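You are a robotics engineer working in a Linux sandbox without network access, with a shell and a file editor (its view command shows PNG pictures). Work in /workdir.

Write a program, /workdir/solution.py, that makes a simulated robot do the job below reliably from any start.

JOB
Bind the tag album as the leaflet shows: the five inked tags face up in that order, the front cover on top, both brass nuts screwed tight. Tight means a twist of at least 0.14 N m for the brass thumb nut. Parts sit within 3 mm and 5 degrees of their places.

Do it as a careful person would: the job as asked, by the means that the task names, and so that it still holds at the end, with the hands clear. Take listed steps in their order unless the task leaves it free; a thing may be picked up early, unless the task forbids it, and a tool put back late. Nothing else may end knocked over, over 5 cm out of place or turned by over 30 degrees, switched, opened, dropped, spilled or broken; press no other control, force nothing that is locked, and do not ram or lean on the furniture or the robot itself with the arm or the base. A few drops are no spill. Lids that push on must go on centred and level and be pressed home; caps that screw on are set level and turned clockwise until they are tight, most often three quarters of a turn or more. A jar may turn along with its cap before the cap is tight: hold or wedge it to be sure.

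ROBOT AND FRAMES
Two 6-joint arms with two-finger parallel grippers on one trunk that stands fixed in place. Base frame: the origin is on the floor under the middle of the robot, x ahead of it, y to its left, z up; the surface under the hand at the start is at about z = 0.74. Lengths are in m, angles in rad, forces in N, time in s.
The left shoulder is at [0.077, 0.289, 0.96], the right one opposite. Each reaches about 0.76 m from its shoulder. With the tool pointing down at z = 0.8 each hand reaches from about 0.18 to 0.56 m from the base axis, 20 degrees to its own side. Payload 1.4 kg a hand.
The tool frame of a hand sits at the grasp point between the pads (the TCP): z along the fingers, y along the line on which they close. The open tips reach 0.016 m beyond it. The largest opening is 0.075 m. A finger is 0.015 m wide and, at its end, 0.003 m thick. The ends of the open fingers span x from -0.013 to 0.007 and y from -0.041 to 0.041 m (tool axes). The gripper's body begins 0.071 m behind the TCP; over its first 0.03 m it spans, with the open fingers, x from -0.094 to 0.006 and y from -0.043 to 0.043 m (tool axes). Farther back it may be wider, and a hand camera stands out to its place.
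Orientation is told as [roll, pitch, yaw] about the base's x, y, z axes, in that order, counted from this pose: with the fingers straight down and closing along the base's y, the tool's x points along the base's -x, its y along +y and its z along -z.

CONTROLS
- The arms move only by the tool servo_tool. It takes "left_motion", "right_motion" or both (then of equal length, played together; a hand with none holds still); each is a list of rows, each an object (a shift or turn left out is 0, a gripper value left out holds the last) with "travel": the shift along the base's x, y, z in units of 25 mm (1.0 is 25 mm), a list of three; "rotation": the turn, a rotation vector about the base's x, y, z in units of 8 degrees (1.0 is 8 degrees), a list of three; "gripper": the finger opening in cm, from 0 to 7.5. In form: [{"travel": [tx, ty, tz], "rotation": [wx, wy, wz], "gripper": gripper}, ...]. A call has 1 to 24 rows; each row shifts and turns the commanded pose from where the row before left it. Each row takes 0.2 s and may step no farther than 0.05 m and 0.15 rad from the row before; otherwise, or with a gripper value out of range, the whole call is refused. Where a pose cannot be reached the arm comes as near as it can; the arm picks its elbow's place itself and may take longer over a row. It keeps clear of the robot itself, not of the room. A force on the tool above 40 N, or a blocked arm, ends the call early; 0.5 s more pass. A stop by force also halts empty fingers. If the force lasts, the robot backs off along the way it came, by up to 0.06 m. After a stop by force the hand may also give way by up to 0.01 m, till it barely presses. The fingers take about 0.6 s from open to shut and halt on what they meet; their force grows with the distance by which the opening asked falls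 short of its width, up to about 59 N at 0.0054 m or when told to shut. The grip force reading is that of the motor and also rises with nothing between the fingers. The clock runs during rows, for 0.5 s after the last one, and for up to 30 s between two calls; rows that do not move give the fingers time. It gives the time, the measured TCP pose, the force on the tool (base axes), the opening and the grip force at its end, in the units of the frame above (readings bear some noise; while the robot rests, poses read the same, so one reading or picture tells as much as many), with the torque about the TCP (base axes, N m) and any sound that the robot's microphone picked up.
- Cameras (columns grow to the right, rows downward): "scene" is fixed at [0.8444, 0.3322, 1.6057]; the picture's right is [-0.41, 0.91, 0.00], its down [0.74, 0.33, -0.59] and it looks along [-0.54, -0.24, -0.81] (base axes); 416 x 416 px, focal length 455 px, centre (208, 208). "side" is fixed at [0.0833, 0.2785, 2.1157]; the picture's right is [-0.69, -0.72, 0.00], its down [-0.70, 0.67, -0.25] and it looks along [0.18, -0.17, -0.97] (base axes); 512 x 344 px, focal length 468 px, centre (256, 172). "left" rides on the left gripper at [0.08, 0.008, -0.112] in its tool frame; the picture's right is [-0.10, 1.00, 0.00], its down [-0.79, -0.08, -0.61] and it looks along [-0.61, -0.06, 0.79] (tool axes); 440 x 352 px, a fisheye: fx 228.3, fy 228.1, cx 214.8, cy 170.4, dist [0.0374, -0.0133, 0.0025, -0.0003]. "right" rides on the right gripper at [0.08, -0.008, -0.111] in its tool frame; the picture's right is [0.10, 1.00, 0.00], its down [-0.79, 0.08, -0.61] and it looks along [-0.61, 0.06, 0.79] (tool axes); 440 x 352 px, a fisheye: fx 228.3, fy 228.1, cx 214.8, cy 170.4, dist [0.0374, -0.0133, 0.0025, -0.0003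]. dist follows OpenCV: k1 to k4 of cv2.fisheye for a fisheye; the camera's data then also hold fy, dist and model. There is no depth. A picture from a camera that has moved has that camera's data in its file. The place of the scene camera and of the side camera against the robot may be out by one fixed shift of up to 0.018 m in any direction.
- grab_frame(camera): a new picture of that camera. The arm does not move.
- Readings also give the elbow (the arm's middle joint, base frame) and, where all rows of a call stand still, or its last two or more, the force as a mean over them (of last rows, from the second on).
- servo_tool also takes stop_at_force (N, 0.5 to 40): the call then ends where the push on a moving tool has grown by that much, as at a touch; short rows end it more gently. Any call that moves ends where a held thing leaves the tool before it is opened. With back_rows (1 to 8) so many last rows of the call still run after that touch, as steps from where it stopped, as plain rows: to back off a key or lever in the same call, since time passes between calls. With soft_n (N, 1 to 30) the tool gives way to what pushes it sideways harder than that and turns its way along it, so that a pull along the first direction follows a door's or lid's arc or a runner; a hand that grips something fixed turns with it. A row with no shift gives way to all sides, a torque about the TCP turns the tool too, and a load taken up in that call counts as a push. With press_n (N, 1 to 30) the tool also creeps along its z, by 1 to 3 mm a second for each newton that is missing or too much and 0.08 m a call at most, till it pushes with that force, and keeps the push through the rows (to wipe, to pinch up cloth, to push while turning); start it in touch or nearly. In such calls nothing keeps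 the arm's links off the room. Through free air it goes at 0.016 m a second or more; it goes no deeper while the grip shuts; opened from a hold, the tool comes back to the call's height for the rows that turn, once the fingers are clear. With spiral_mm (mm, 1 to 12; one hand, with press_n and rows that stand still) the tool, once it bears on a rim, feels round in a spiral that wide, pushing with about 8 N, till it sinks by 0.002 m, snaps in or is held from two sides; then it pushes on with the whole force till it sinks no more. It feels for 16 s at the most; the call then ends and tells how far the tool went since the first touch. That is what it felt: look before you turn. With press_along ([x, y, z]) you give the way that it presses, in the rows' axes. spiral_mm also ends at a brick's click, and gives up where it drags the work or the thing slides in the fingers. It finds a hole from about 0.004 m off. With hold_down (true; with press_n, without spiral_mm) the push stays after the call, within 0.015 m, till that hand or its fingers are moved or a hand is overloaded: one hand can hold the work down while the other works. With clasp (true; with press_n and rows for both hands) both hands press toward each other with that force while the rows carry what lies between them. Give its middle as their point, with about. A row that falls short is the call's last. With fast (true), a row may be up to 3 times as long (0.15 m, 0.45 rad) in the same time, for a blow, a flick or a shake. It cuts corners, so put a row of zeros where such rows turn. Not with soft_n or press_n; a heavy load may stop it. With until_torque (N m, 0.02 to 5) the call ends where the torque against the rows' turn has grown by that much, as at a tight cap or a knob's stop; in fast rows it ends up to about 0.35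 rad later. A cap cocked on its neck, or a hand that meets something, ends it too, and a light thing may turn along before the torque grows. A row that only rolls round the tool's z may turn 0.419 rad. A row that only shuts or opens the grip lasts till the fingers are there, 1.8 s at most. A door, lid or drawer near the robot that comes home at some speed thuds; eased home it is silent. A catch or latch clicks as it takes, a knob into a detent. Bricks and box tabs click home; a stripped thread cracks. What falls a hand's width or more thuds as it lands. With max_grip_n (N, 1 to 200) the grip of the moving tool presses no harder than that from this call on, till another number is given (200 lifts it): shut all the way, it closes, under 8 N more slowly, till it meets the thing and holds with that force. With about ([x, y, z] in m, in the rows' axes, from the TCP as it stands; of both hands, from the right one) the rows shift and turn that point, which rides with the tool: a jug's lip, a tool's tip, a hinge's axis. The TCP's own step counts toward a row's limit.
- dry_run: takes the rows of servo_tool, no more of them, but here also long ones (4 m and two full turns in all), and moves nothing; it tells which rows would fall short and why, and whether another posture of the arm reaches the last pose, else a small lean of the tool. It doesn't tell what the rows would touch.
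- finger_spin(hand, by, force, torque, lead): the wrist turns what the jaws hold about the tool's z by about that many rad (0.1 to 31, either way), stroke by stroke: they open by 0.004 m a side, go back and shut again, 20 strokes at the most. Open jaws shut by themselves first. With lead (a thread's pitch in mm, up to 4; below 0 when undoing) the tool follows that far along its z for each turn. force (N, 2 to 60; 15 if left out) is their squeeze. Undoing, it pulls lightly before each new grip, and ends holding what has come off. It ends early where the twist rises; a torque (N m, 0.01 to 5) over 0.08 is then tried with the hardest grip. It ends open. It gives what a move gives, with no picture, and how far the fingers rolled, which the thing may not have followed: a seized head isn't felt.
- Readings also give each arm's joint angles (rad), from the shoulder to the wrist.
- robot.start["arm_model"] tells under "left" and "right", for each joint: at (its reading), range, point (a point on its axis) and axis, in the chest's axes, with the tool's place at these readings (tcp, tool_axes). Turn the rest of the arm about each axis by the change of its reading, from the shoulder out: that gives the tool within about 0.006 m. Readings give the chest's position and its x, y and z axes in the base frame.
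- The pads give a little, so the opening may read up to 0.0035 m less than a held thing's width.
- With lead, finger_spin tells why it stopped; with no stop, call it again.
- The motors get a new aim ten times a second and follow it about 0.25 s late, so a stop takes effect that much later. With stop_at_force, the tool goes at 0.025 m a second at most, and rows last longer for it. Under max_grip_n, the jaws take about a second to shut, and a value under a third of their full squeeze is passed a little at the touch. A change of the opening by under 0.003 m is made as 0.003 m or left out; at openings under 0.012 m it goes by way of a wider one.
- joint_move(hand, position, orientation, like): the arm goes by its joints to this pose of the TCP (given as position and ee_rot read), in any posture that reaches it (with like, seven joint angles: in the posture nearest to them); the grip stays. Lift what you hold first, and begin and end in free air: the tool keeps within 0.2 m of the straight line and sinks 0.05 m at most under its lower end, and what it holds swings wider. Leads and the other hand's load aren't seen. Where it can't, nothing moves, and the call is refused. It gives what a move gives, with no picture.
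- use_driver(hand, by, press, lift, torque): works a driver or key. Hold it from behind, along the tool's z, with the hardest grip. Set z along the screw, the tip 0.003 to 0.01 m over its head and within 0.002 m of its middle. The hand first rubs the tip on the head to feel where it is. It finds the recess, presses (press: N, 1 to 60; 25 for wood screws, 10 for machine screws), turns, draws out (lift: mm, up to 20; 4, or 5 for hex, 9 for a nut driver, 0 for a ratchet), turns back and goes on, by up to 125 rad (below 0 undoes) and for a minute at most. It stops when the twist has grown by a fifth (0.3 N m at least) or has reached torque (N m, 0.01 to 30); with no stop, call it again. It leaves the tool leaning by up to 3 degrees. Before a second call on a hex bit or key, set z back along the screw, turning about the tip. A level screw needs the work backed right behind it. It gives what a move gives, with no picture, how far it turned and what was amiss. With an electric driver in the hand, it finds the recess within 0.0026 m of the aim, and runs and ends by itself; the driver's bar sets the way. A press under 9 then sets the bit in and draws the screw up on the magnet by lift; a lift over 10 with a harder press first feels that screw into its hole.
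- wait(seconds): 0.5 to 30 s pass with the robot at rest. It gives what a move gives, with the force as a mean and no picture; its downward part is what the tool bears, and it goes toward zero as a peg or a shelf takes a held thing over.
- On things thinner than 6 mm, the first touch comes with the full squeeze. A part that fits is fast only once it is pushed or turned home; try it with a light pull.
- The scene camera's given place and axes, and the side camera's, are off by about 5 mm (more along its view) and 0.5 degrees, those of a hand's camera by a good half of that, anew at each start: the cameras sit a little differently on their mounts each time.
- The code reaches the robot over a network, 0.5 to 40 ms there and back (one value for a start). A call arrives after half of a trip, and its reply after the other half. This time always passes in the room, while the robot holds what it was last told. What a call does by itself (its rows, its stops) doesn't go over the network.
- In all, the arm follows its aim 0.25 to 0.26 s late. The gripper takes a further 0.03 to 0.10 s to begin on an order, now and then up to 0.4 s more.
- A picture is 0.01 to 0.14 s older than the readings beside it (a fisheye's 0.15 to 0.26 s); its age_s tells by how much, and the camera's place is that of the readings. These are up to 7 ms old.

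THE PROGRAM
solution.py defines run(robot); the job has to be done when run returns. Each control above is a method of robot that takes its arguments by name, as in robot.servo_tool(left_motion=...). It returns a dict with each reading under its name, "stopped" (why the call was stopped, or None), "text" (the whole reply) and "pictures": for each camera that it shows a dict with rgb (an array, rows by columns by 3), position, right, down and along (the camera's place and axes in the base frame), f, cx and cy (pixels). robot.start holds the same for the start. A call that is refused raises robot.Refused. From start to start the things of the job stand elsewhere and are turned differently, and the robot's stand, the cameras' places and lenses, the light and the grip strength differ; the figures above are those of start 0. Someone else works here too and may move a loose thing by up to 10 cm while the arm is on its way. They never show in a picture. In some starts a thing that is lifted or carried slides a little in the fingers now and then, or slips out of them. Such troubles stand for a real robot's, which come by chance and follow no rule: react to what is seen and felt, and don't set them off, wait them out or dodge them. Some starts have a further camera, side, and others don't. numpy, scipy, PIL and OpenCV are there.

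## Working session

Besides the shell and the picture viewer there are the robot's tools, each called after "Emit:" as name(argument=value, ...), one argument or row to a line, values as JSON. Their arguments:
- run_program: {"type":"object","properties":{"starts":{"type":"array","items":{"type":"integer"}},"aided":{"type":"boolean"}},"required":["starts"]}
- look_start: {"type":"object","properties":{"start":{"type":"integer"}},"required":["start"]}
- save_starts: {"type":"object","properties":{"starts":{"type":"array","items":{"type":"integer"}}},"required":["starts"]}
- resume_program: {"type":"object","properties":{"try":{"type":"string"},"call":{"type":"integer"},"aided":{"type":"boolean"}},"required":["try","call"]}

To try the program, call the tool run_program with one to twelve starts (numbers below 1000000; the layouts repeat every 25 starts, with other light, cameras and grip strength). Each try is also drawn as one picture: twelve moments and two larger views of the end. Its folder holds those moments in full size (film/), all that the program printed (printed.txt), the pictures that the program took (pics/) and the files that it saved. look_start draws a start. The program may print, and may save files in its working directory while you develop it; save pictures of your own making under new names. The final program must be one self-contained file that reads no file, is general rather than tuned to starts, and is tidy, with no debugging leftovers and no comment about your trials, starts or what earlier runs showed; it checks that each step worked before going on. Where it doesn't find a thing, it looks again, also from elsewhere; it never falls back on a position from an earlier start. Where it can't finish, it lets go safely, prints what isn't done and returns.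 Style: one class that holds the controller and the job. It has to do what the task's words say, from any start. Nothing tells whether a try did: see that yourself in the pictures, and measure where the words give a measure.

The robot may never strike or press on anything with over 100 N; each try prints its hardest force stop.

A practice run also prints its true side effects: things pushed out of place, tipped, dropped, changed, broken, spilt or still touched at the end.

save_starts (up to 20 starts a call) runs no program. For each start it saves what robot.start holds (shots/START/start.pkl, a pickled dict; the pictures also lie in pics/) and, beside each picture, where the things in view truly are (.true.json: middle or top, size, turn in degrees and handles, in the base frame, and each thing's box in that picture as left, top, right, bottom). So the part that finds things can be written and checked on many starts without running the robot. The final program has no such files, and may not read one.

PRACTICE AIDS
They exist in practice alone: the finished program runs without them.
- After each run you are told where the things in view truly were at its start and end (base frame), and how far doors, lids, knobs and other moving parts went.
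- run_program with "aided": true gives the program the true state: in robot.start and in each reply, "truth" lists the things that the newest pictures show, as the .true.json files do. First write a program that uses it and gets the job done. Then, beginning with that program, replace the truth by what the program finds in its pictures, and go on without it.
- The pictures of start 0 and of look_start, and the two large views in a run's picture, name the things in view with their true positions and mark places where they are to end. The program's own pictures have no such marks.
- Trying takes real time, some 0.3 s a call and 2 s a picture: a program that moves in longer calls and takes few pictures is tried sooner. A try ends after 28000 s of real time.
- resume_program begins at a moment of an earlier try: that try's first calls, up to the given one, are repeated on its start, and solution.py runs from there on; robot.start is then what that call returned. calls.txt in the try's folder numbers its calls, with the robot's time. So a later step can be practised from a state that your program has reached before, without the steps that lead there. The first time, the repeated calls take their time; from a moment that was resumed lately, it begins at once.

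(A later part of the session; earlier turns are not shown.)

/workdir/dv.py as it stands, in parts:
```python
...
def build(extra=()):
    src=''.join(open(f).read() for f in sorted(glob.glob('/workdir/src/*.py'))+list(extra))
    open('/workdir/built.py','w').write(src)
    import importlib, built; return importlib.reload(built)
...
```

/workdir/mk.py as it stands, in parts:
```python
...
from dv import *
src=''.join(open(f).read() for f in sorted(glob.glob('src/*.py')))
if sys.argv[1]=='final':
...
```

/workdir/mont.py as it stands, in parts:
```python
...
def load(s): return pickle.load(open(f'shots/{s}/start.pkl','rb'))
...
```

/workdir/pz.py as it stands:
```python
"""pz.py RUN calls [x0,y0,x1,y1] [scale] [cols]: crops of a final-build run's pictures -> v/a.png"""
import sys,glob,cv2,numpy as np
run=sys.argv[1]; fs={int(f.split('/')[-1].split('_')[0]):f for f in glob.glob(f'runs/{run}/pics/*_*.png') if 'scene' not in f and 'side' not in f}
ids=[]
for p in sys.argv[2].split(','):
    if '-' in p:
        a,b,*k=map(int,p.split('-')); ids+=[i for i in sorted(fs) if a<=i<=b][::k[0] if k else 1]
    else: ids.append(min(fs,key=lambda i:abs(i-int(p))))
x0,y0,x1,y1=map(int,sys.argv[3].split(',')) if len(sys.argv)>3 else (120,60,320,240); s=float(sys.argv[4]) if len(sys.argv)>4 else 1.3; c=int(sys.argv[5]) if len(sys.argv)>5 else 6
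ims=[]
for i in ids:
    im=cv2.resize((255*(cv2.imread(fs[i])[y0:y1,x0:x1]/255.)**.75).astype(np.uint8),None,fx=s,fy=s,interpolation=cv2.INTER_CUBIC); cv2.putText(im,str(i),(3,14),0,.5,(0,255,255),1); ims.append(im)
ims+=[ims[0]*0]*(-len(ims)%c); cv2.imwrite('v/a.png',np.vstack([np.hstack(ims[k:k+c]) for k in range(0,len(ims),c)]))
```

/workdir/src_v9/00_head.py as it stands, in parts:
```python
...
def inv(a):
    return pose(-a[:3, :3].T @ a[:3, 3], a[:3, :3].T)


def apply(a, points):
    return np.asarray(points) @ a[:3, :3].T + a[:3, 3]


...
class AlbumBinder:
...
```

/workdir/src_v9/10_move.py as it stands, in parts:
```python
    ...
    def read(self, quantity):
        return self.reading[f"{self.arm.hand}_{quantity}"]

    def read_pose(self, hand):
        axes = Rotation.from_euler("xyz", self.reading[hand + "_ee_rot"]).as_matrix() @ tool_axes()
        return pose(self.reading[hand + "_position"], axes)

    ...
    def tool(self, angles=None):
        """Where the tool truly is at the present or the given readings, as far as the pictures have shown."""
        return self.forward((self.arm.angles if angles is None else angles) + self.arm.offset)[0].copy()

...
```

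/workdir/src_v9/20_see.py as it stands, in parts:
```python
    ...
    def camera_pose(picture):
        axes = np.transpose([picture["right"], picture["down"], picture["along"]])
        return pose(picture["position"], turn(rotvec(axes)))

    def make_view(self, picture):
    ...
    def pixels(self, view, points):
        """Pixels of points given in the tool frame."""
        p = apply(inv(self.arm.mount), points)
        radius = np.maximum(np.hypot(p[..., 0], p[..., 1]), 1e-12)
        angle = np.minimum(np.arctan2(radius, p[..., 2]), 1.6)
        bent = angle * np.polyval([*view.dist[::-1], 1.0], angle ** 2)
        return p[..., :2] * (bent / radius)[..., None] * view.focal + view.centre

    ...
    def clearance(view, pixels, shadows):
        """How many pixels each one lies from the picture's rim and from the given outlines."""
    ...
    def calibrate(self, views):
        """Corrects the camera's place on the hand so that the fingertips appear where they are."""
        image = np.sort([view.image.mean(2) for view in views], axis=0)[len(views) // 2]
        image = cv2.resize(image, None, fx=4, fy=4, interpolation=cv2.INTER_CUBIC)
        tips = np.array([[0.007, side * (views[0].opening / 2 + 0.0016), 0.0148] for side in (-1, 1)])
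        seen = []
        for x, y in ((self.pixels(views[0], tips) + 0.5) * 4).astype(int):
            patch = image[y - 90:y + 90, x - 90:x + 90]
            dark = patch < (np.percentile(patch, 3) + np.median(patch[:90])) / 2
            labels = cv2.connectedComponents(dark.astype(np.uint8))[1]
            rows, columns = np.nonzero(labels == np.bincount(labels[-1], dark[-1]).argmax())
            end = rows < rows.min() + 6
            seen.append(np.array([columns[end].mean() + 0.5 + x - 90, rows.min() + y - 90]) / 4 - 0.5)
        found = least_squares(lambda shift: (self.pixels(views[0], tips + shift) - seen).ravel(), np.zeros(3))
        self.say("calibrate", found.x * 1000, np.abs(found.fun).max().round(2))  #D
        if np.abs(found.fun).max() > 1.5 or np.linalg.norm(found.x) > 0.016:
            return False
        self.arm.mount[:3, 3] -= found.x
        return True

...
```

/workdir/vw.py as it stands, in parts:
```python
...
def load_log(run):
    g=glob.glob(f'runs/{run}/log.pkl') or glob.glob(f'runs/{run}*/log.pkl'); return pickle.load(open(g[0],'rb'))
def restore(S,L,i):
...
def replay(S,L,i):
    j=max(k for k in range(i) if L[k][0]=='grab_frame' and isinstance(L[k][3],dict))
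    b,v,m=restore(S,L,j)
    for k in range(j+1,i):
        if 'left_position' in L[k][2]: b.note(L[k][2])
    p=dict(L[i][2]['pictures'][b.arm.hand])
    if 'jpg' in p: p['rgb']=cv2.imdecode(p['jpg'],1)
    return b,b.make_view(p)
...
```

Emit:
run_program(
  starts=[115,122,112],
  aided=true,
)

```text
start 115: the program ran to its end; ended at 1314 s after 891 calls; force stops 0; side effects: none; picture: runs/044_start115/film.png
truly, at the start (base frame, m): album back middle [0.412, 0.006, 0.755], turned -146.0 degrees; blue album tag middle [0.425, 0.248, 0.757], turned -88.0 degrees; green album tag middle [0.563, 0.254, 0.757], turned -88.0 degrees; yellow album tag middle [0.429, 0.162, 0.757], turned -88.0 degrees; orange album tag middle [0.422, 0.334, 0.757], turned -88.0 degrees; pink album tag middle [0.378, -0.193, 0.757], turned -80.0 degrees; album front cover middle [0.394, -0.277, 0.758], turned -80.0 degrees; brass thumb nut middle [0.474, -0.197, 0.754], turned 134.0 degrees; brass thumb nut middle [0.502, -0.247, 0.754], turned 100.0 degrees; album cover board middle [0.455, -0.266, 0.748], turned -80.0 degrees; album tag board middle [0.487, 0.251, 0.748], turned -88.0 degrees
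truly, at the end (base frame, m): album back middle [0.359, -0.034, 0.755], turned -109.0 degrees; blue album tag middle [0.36, -0.034, 0.747], turned -109.0 degrees; green album tag middle [0.36, -0.033, 0.749], turned -108.0 degrees; yellow album tag middle [0.359, -0.033, 0.752], turned -109.0 degrees; orange album tag middle [0.359, -0.033, 0.754], turned -109.0 degrees; pink album tag middle [0.359, -0.033, 0.756], turned -109.0 degrees; album front cover middle [0.359, -0.033, 0.76], turned -109.0 degrees; brass thumb nut middle [0.393, -0.026, 0.769], turned 85.0 degrees; brass thumb nut middle [0.333, -0.006, 0.769], turned 70.0 degrees; album cover board middle [0.455, -0.266, 0.748], turned -80.0 degrees; album tag board middle [0.487, 0.251, 0.748], turned -88.0 degrees
Mishap: the right arm stopped early (stopped in row 6 (right hand): the held thing left the tool; the commanded pose is now the measured one).
The album is bound and both nuts are tight.
calls 892 pictures 380 cpu 49

start 122: the program ran to its end; ended at 1283 s after 855 calls; force stops 0; side effects: none; picture: runs/044_start122/film.png
truly, at the start (base frame, m): album back middle [0.52, 0.007, 0.755], turned 87.0 degrees; blue album tag middle [0.418, 0.263, 0.757], turned -88.0 degrees; green album tag middle [0.556, 0.267, 0.757], turned -88.0 degrees; yellow album tag middle [0.421, 0.177, 0.757], turned -88.0 degrees; orange album tag middle [0.416, 0.349, 0.757], turned -88.0 degrees; pink album tag middle [0.395, -0.147, 0.757], turned -85.0 degrees; album front cover middle [0.402, -0.232, 0.758], turned -85.0 degrees; brass thumb nut middle [0.496, -0.148, 0.754], turned -101.0 degrees; brass thumb nut middle [0.513, -0.213, 0.754], turned 95.0 degrees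; album tag board middle [0.48, 0.265, 0.748], turned -88.0 degrees; album cover board middle [0.464, -0.227, 0.748], turned -85.0 degrees
truly, at the end (base frame, m): album back middle [0.375, 0.005, 0.755], turned -105.0 degrees; blue album tag middle [0.374, 0.005, 0.747], turned -105.0 degrees; green album tag middle [0.375, 0.005, 0.749], turned -105.0 degrees; yellow album tag middle [0.375, 0.005, 0.752], turned -105.0 degrees; orange album tag middle [0.375, 0.005, 0.754], turned -105.0 degrees; pink album tag middle [0.375, 0.005, 0.757], turned -105.0 degrees; album front cover middle [0.374, 0.005, 0.76], turned -105.0 degrees; brass thumb nut middle [0.409, 0.014, 0.769], turned -147.0 degrees; brass thumb nut middle [0.347, 0.031, 0.769], turned 69.0 degrees; album cover board middle [0.464, -0.227, 0.748], turned -85.0 degrees; album tag board middle [0.48, 0.265, 0.748], turned -88.0 degrees
The album is bound and both nuts are tight.
calls 856 pictures 367 cpu 47

start 112: the program ran to its end; ended at 1258 s after 837 calls; force stops 0; side effects: none; picture: runs/044_start112/film.png
truly, at the start (base frame, m): album back middle [0.46, -0.042, 0.755], turned 89.0 degrees; blue album tag middle [0.342, 0.168, 0.757], turned -86.0 degrees; green album tag middle [0.479, 0.177, 0.757], turned -86.0 degrees; yellow album tag middle [0.347, 0.082, 0.757], turned -86.0 degrees; orange album tag middle [0.336, 0.253, 0.757], turned -86.0 degrees; pink album tag middle [0.35, -0.239, 0.757], turned -89.0 degrees; album front cover middle [0.351, -0.325, 0.758], turned -89.0 degrees; brass thumb nut middle [0.473, -0.26, 0.754], turned 125.0 degrees; brass thumb nut middle [0.467, -0.3, 0.754], turned 167.0 degrees; album tag board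 middle [0.403, 0.172, 0.748], turned -86.0 degrees; album cover board middle [0.413, -0.324, 0.748], turned -89.0 degrees; album leaflet middle [0.689, -0.032, 0.873], turned -89.0 degrees
truly, at the end (base frame, m): album back middle [0.367, -0.037, 0.755], turned -97.0 degrees; blue album tag middle [0.368, -0.038, 0.747], turned -97.0 degrees; green album tag middle [0.368, -0.038, 0.749], turned -97.0 degrees; yellow album tag middle [0.367, -0.037, 0.752], turned -97.0 degrees; orange album tag middle [0.367, -0.037, 0.754], turned -97.0 degrees; pink album tag middle [0.367, -0.037, 0.757], turned -97.0 degrees; album front cover middle [0.367, -0.037, 0.76], turned -97.0 degrees; brass thumb nut middle [0.336, -0.015, 0.769], turned 125.0 degrees; brass thumb nut middle [0.399, -0.023, 0.769], turned 174.0 degrees; album cover board middle [0.413, -0.324, 0.748], turned -89.0 degrees; album tag board middle [0.404, 0.172, 0.748], turned -86.0 degrees
The album is bound and both nuts are tight.
calls 838 pictures 358 cpu 45
```

```bash
cd /workdir; grep joint_move runs/043_start122/calls.txt | head -14 | tr '\n' ';'; echo; grep calibrate runs/044_start122/notes.txt; python pz.py 043_start122 50-130-2 60,20,380,260 0.75 7
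```

```text
82 133.6 s joint_move;114 167.9 s joint_move;122 179.4 s joint_move;230 297.7 s joint_move;262 330.1 s joint_move;270 342.0 s joint_move;317 389.6 s joint_move;349 424.4 s joint_move;382 467.3 s joint_move;452 548.4 s joint_move;484 583.9 s joint_move;517 627.2 s joint_move;586 702.4 s joint_move;622 740.3 s joint_move;
14 28s r calibrate [ 2.7 -2.8 -1.4] 0.01
27 51s l calibrate [-1.6 -1.6 -1.3] 0.26
```

View /workdir/v/a.png

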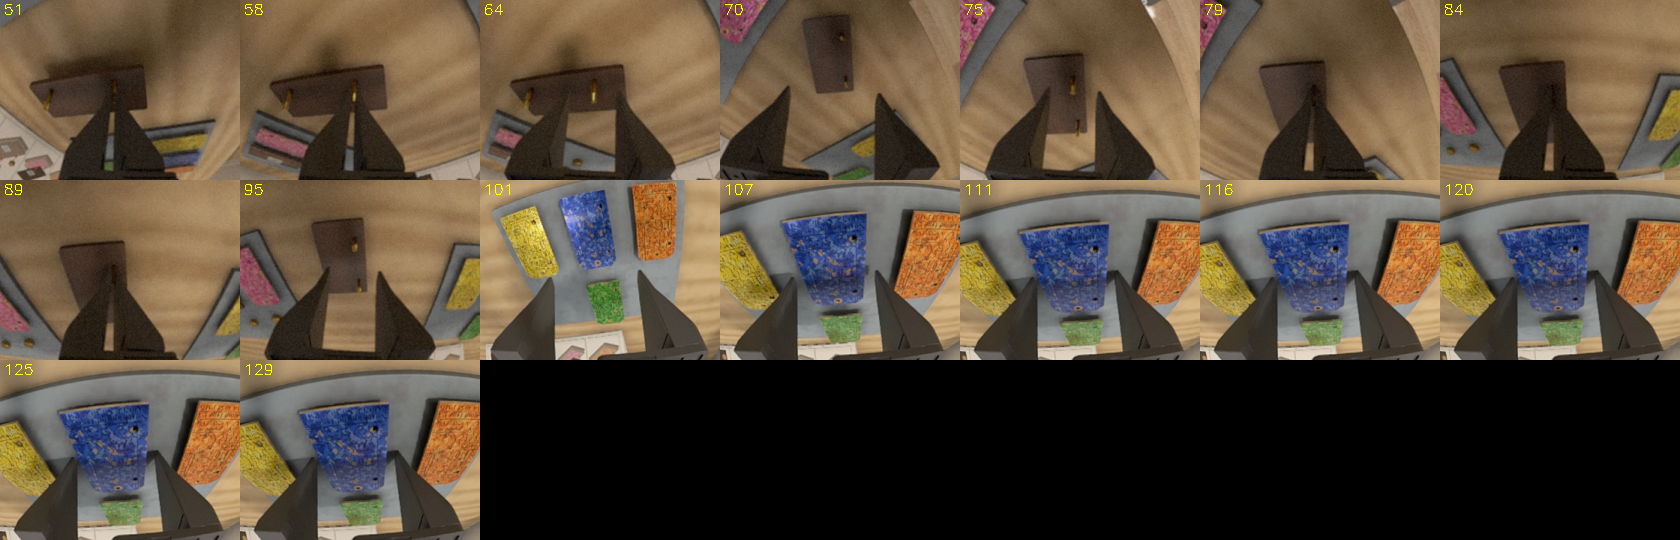

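```bash
cd /workdir; export OMP_NUM_THREADS=1; ls runs/043_start122/pics | grep png | sort -n | head -20 | tr '\n' ' '; cat > c9.py <<'E'
from vw import *
import json
S=build(); L=load_log('044_start122')
class B(S.AlbumBinder):
    def say(s,*a): print(*a)
for run in ('043_start122','044_start122'):
    b=B(types.SimpleNamespace(start=L[0][2])); b.arm=b.arms['left']
    fs=sorted(glob.glob(f'runs/{run}/pics/*_left.png'),key=lambda f:int(f.split('/')[-1].split('_')[0]))[1:7]; print([f.split('/')[-1] for f in fs])
    views=[]
    for f in fs:
        p=json.load(open(f[:-3]+'json')); p['rgb']=cv2.imread(f)[...,::-1].copy(); b.arm.woods=[S.WOOD]*8; views.append(b.make_view(p))
    print(b.calibrate(views))
# heights while settling at the tags
for f in sorted(glob.glob('runs/043_start122/pics/*_left.json'),key=lambda f:int(f.split('/')[-1].split('_')[0])):
    i=int(f.split('/')[-1].split('_')[0])
    if 100<i<160:
        p=json.load(open(f)); b=B(types.SimpleNamespace(start=L[0][2])); T=b.camera_pose(p)@S.inv(b.arms['left'].mount); print(i,(S.apply(T,S.TIP)*1000).round(1),end='; ')
E
python c9.py; grep -A8 "leaf grip" runs/044_start122/notes.txt | head -24 | cut -c1-150; python - <<'E'
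from vw import *
S=build();L=load_log('044_start122')
for l in open('runs/044_start122/notes.txt'):
    if ' grip ' in l and 'tag' in l:
        i=int(l.split()[0]); b,v,m=restore(S,L,i-1); print(l.strip(),(S.apply(b.read_pose(b.arm.hand),S.TIP)*1000).round(1),(S.apply(b.tool(),S.TIP)*1000).round(1))
E
```

```text
000_left.png 000_right.png 000_scene.png 000_side.png 005_right.png 008_right.png 010_right.png 013_right.png 015_right.png 018_right.png 022_left.png 025_left.png 027_left.png 030_left.png 032_left.png 035_left.png 039_right.png 041_right.png 044_right.png 046_right.png ['022_left.png', '025_left.png', '027_left.png', '030_left.png', '032_left.png', '035_left.png']
calibrate [ 2.16 -2.95 -7.01] 0.82
True
['022_left.png', '025_left.png', '027_left.png', '030_left.png', '032_left.png', '035_left.png']
calibrate [-1.6  -1.6  -1.32] 0.26
True
101 [416.1 271.  847.5]; 105 [423.9 265.1 803. ]; 107 [420.2 267.7 752.7]; 109 [419.2 268.1 743.6]; 111 [419.1 267.8 743.2]; 114 [419.3 267.8 743.1]; 116 [419.4 268.  743.1]; 118 [419.4 267.6 743.2]; 120 [419.6 267.7 743.1]; 122 [419.6 267.8 743.1]; 125 [419.7 267.7 743.1]; 127 [419.9 267.5 743. ]; 129 [420.1 267.7 743. ]; 131 [420.2 267.6 743. ]; 133 [420.4 267.4 743. ]; 140 [404.6 267.1 838.1]; 141 [404.7 267.1 838.1]; 144 [369.9   3.4 819.7]; 146 [401.5 267.3 855.8]; 149 [428.4 267.9 816.3]; 151 [419.5 268.7 757.7]; 154 [421.6 269.7 744. ]; 156 [428.1 268.1 754.8]; 158 [423.5 268.3 747.4]; 90 144s l leaf grip 0 0.35 0.0074
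96 151s l settle 0 1.76 [  5.2  -1.7   1.4  -0.2 -23.9  -2.1]
98 152s l settle 1 0.72 [-2.8 -0.7  0.3  3.4  8.6 -1.8]
99 155s l grip blue tag 0.0533 15.4
112 168s l settle 0 1.31 [ 0.5 -1.1  2.1 -1.5 -0.5 -3.6]
114 169s l settle 1 1.16 [ 0.5 -0.9  1.9 -0.6 -1.  -6.7]
116 171s l settle 2 1.12 [  0.5  -0.6   1.6   2.6  -1.5 -11.6]
116 171s l lower 0 [ 1.7 -1.7  3.9  1.7 -0.9  4.4] 0.0 0 [0.8, 0.4, -0.8]
118 173s l lower 1 [ 0.3  0.3 -2.1  0.3  1.3 -2.2] 0.1 0 [-0.3, 1.8, 2.5]
--
132 188s l leaf grip 0 0.35 0.0074
138 195s l settle 0 0.76 [ 0.1  0.   1.1 -3.3 -4.7  0.5]
139 197s l grip green tag 0.0533 16.0
152 210s l settle 0 6.39 [ 3.5 -3.6  3.6 -5.1 -4.  11.9]
154 211s l settle 1 3.45 [ 2.  -1.6  1.2  5.5  4.4  6.6]
156 213s l settle 2 2.44 [ 1.6 -1.2  1.   6.7  6.4  8.9]
158 215s l settle 3 2.13 [-0.   0.6  0.6 13.7 12.7  9. ]
160 216s l settle 4 2.15 [-0.1  0.6  0.7 13.4 12.8  8.6]
162 218s l settle 5 2.14 [-0.1  0.6  0.6 12.7 12.6  8.1]
--
180 237s l leaf grip 0 0.35 0.0074
186 244s l settle 0 1.18 [  3.8  -0.9   1.   -3.3 -17.6  -0.2]
188 245s l settle 1 0.53 [-1.3  0.8  0.2  4.2  3.8 -0.8]
189 248s l grip yellow tag 0.0533 15.8
99 155s l grip blue tag 0.0533 15.4 [420.8 267.2 744.5] [415.2 256.3 751.2]
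139 197s l grip green tag 0.0533 16.0 [556.1 269.7 744.8] [567.6 251.6 750.6]
189 248s l grip yellow tag 0.0533 15.8 [423.1 183.5 743.8] [427.1 164.1 751.2]
227 288s l grip orange tag 0.0533 15.9 [416.8 349.8 745.1] [424.9 336.9 751.8]
266 335s r grip pink tag 0.0532 14.7 [ 395.1 -146.9  749.6] [ 395.2 -147.4  752.4]
```

```bash
cd /workdir; export OMP_NUM_THREADS=1; python - <<'E'
import glob,cv2,numpy as np
rows=[]
for run in ('043_start122','044_start122'):
    fs=sorted(glob.glob(f'runs/{run}/pics/*_left.png'),key=lambda f:int(f.split('/')[-1].split('_')[0]))[1:7]
    I=[cv2.imread(f) for f in fs]; G=np.sort([i.mean(2) for i in I],axis=0)
    ims=I+[np.dstack([G[k].astype(np.uint8)]*3) for k in (3,5)]
    for x in (135,285): rows.append(np.hstack([cv2.resize(i[128:178,x-25:x+25],None,fx=3.2,fy=3.2,interpolation=cv2.INTER_CUBIC) for i in ims]))
cv2.imwrite('v/a.png',np.vstack(rows))
E
```

```text
(no output)
```

View /workdir/v/a.png

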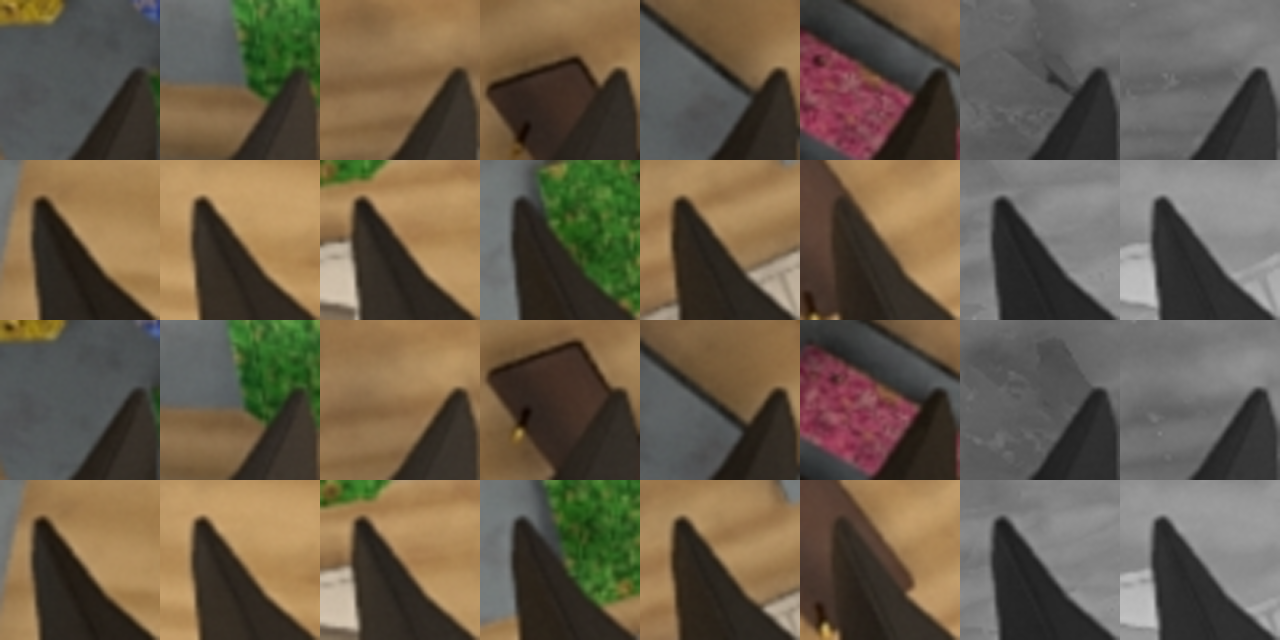

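```bash
cd /workdir; export OMP_NUM_THREADS=1; cat > c10.py <<'E'
from vw import *
import json,re
src=''.join(open(f).read() for f in sorted(glob.glob('src/*.py')))
Ms={}
for k,rank in (('med','len(views) // 2'),('2nd','-2'),('max','-1')):
    M=types.ModuleType('m'); exec(re.sub(r'axis=0\)\[[^\]]*\]\n        image = cv2.resize','axis=0)[%s]\n        image = cv2.resize'%rank,src),M.__dict__); Ms[k]=M
R=[]
for f in sorted(glob.glob('runs/0[234]*/notes.txt')):
    run=f.split('/')[1]; lines=open(f).read().split('\n'); c=[l.split() for l in lines if ' calibrate ' in l][:2]
    if len(c)<2 or not any('== survey left' in l for l in lines[:90]): continue
    L=load_log(run)
    for w in c:
        i=int(w[0]); hand={'l':'left','r':'right'}[w[2]]; ids=[j for j in range(i+1) if L[j][0]=='grab_frame' and hand in L[j][2]['pictures']][-6:]; row=[]
        for k,M in Ms.items():
            out=[]
            class B(M.AlbumBinder):
                def say(s,*a): out.extend([*a[1],a[2]])
            b=B(types.SimpleNamespace(start=L[0][2])); b.arm=b.arms[hand]; b.arm.woods=(L[i][3]['arms'][hand]['woods']*8)[:8]; views=[]
            for j in ids:
                p=dict(L[j][2]['pictures'][hand]); p['rgb']=cv2.imdecode(p['jpg'],1) if 'jpg' in p else p['rgb']; views.append(b.make_view(p))
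            b.calibrate(views); row.append(out)
        R.append((run,hand,np.array(row)))
pickle.dump(R,open('c10.pkl','wb'))
A=np.array([r[2] for r in R]); print(len(A)); np.set_printoptions(precision=2,suppress=True,linewidth=200)
print('residual 50/90/99/max',np.percentile(A[:,:,3],[50,90,99,100],axis=0).T)
for a,b in ((1,0),(2,0),(2,1)):
    d=A[:,a,:3]-A[:,b,:3]; print(a,b,'median',np.median(d,0),'sd',d.std(0),'max',np.abs(d).max(0))
for r in R:
    if np.ptp(r[2][:,:3],axis=0).max()>1.1: print(r[0],r[1],r[2].ravel())
E
timeout 570 python c10.py
```

```text
166
residual 50/90/99/max [[0.13 0.3  0.48 0.62]
 [0.12 0.3  0.51 0.62]
 [0.12 0.34 0.44 0.63]]
1 0 median [ 0. -0.  0.] sd [0.08 0.03 0.13] max [0.28 0.1  0.41]
2 0 median [-0.01 -0.01  0.03] sd [0.09 0.05 0.14] max [0.25 0.23 0.55]
2 1 median [-0.01 -0.    0.03] sd [0.1  0.04 0.14] max [0.37 0.31 0.51]
```

```bash
cd /workdir; export OMP_NUM_THREADS=1; python - <<'E'
s=open('src/20_see.py').read()
a='image = np.sort([view.image.mean(2) for view in views], axis=0)[len(views) // 2]'
assert a in s
open('src/20_see.py','w').write(s.replace(a,'image = np.max([view.image.mean(2) for view in views], axis=0)'))
E
python - <<'E'
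from vw import *
S=build(); ims=[]
for run in ('040_start2','040_start21','040_start17','040_start19'):
    L=load_log(run); seen=[]
    for i,e in enumerate(L):
        if e[0]!='grab_frame' or not isinstance(e[3],dict): continue
        for t in e[2].get('truth',[]):
            if 'nut' in t['name'] and t['tilt']>20:
                p=e[2]['pictures'][e[3]['hand']]; c=S.AlbumBinder.camera_pose(p); d=np.linalg.norm(c[:3,3]-t['centre'])
                b,v,m=restore(S,L,i) if d<0.25 else (None,)*3
                if b is None: continue
                u=b.pixels(v,S.apply(S.inv(b.tool()),t['centre']))
                if b.clearance(v,u[None],v.gripper)[0]>12: seen.append((d,i,u,t['tilt'],cv2.imdecode(p['jpg'],1)))
    seen.sort(key=lambda s:s[0]); last=[]
    for d,i,u,tilt,im in seen:
        if all(abs(i-j)>12 for j in last) and len(last)<4:
            last.append(i); c=cv2.getRectSubPix(im,(64,64),tuple(map(float,u)))
            c=cv2.resize((255*(c/255.)**.75).astype(np.uint8),None,fx=3.2,fy=3.2,interpolation=cv2.INTER_CUBIC)[...,::-1].copy(); cv2.putText(c,'%s %d t%d d%.2f'%(run[9:],i,tilt,d),(3,14),0,.45,(0,255,255),1); ims.append(c)
for i in (755,757,759,761,764,768):
    try: im=cv2.imread(f'runs/043_start115/pics/{i}_right.png')[(70 if i<758 else 115):,185:249][:64]
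    except TypeError: continue
    ims.append(cv2.resize((255*(im/255.)**.75).astype(np.uint8),None,fx=3.2,fy=3.2,interpolation=cv2.INTER_CUBIC))
ims+=[ims[0]*0]*(-len(ims)%7); cv2.imwrite('v/a.png',np.vstack([np.hstack(ims[k:k+7]) for k in range(0,len(ims),7)]))
E
```

```text
(no output)
```

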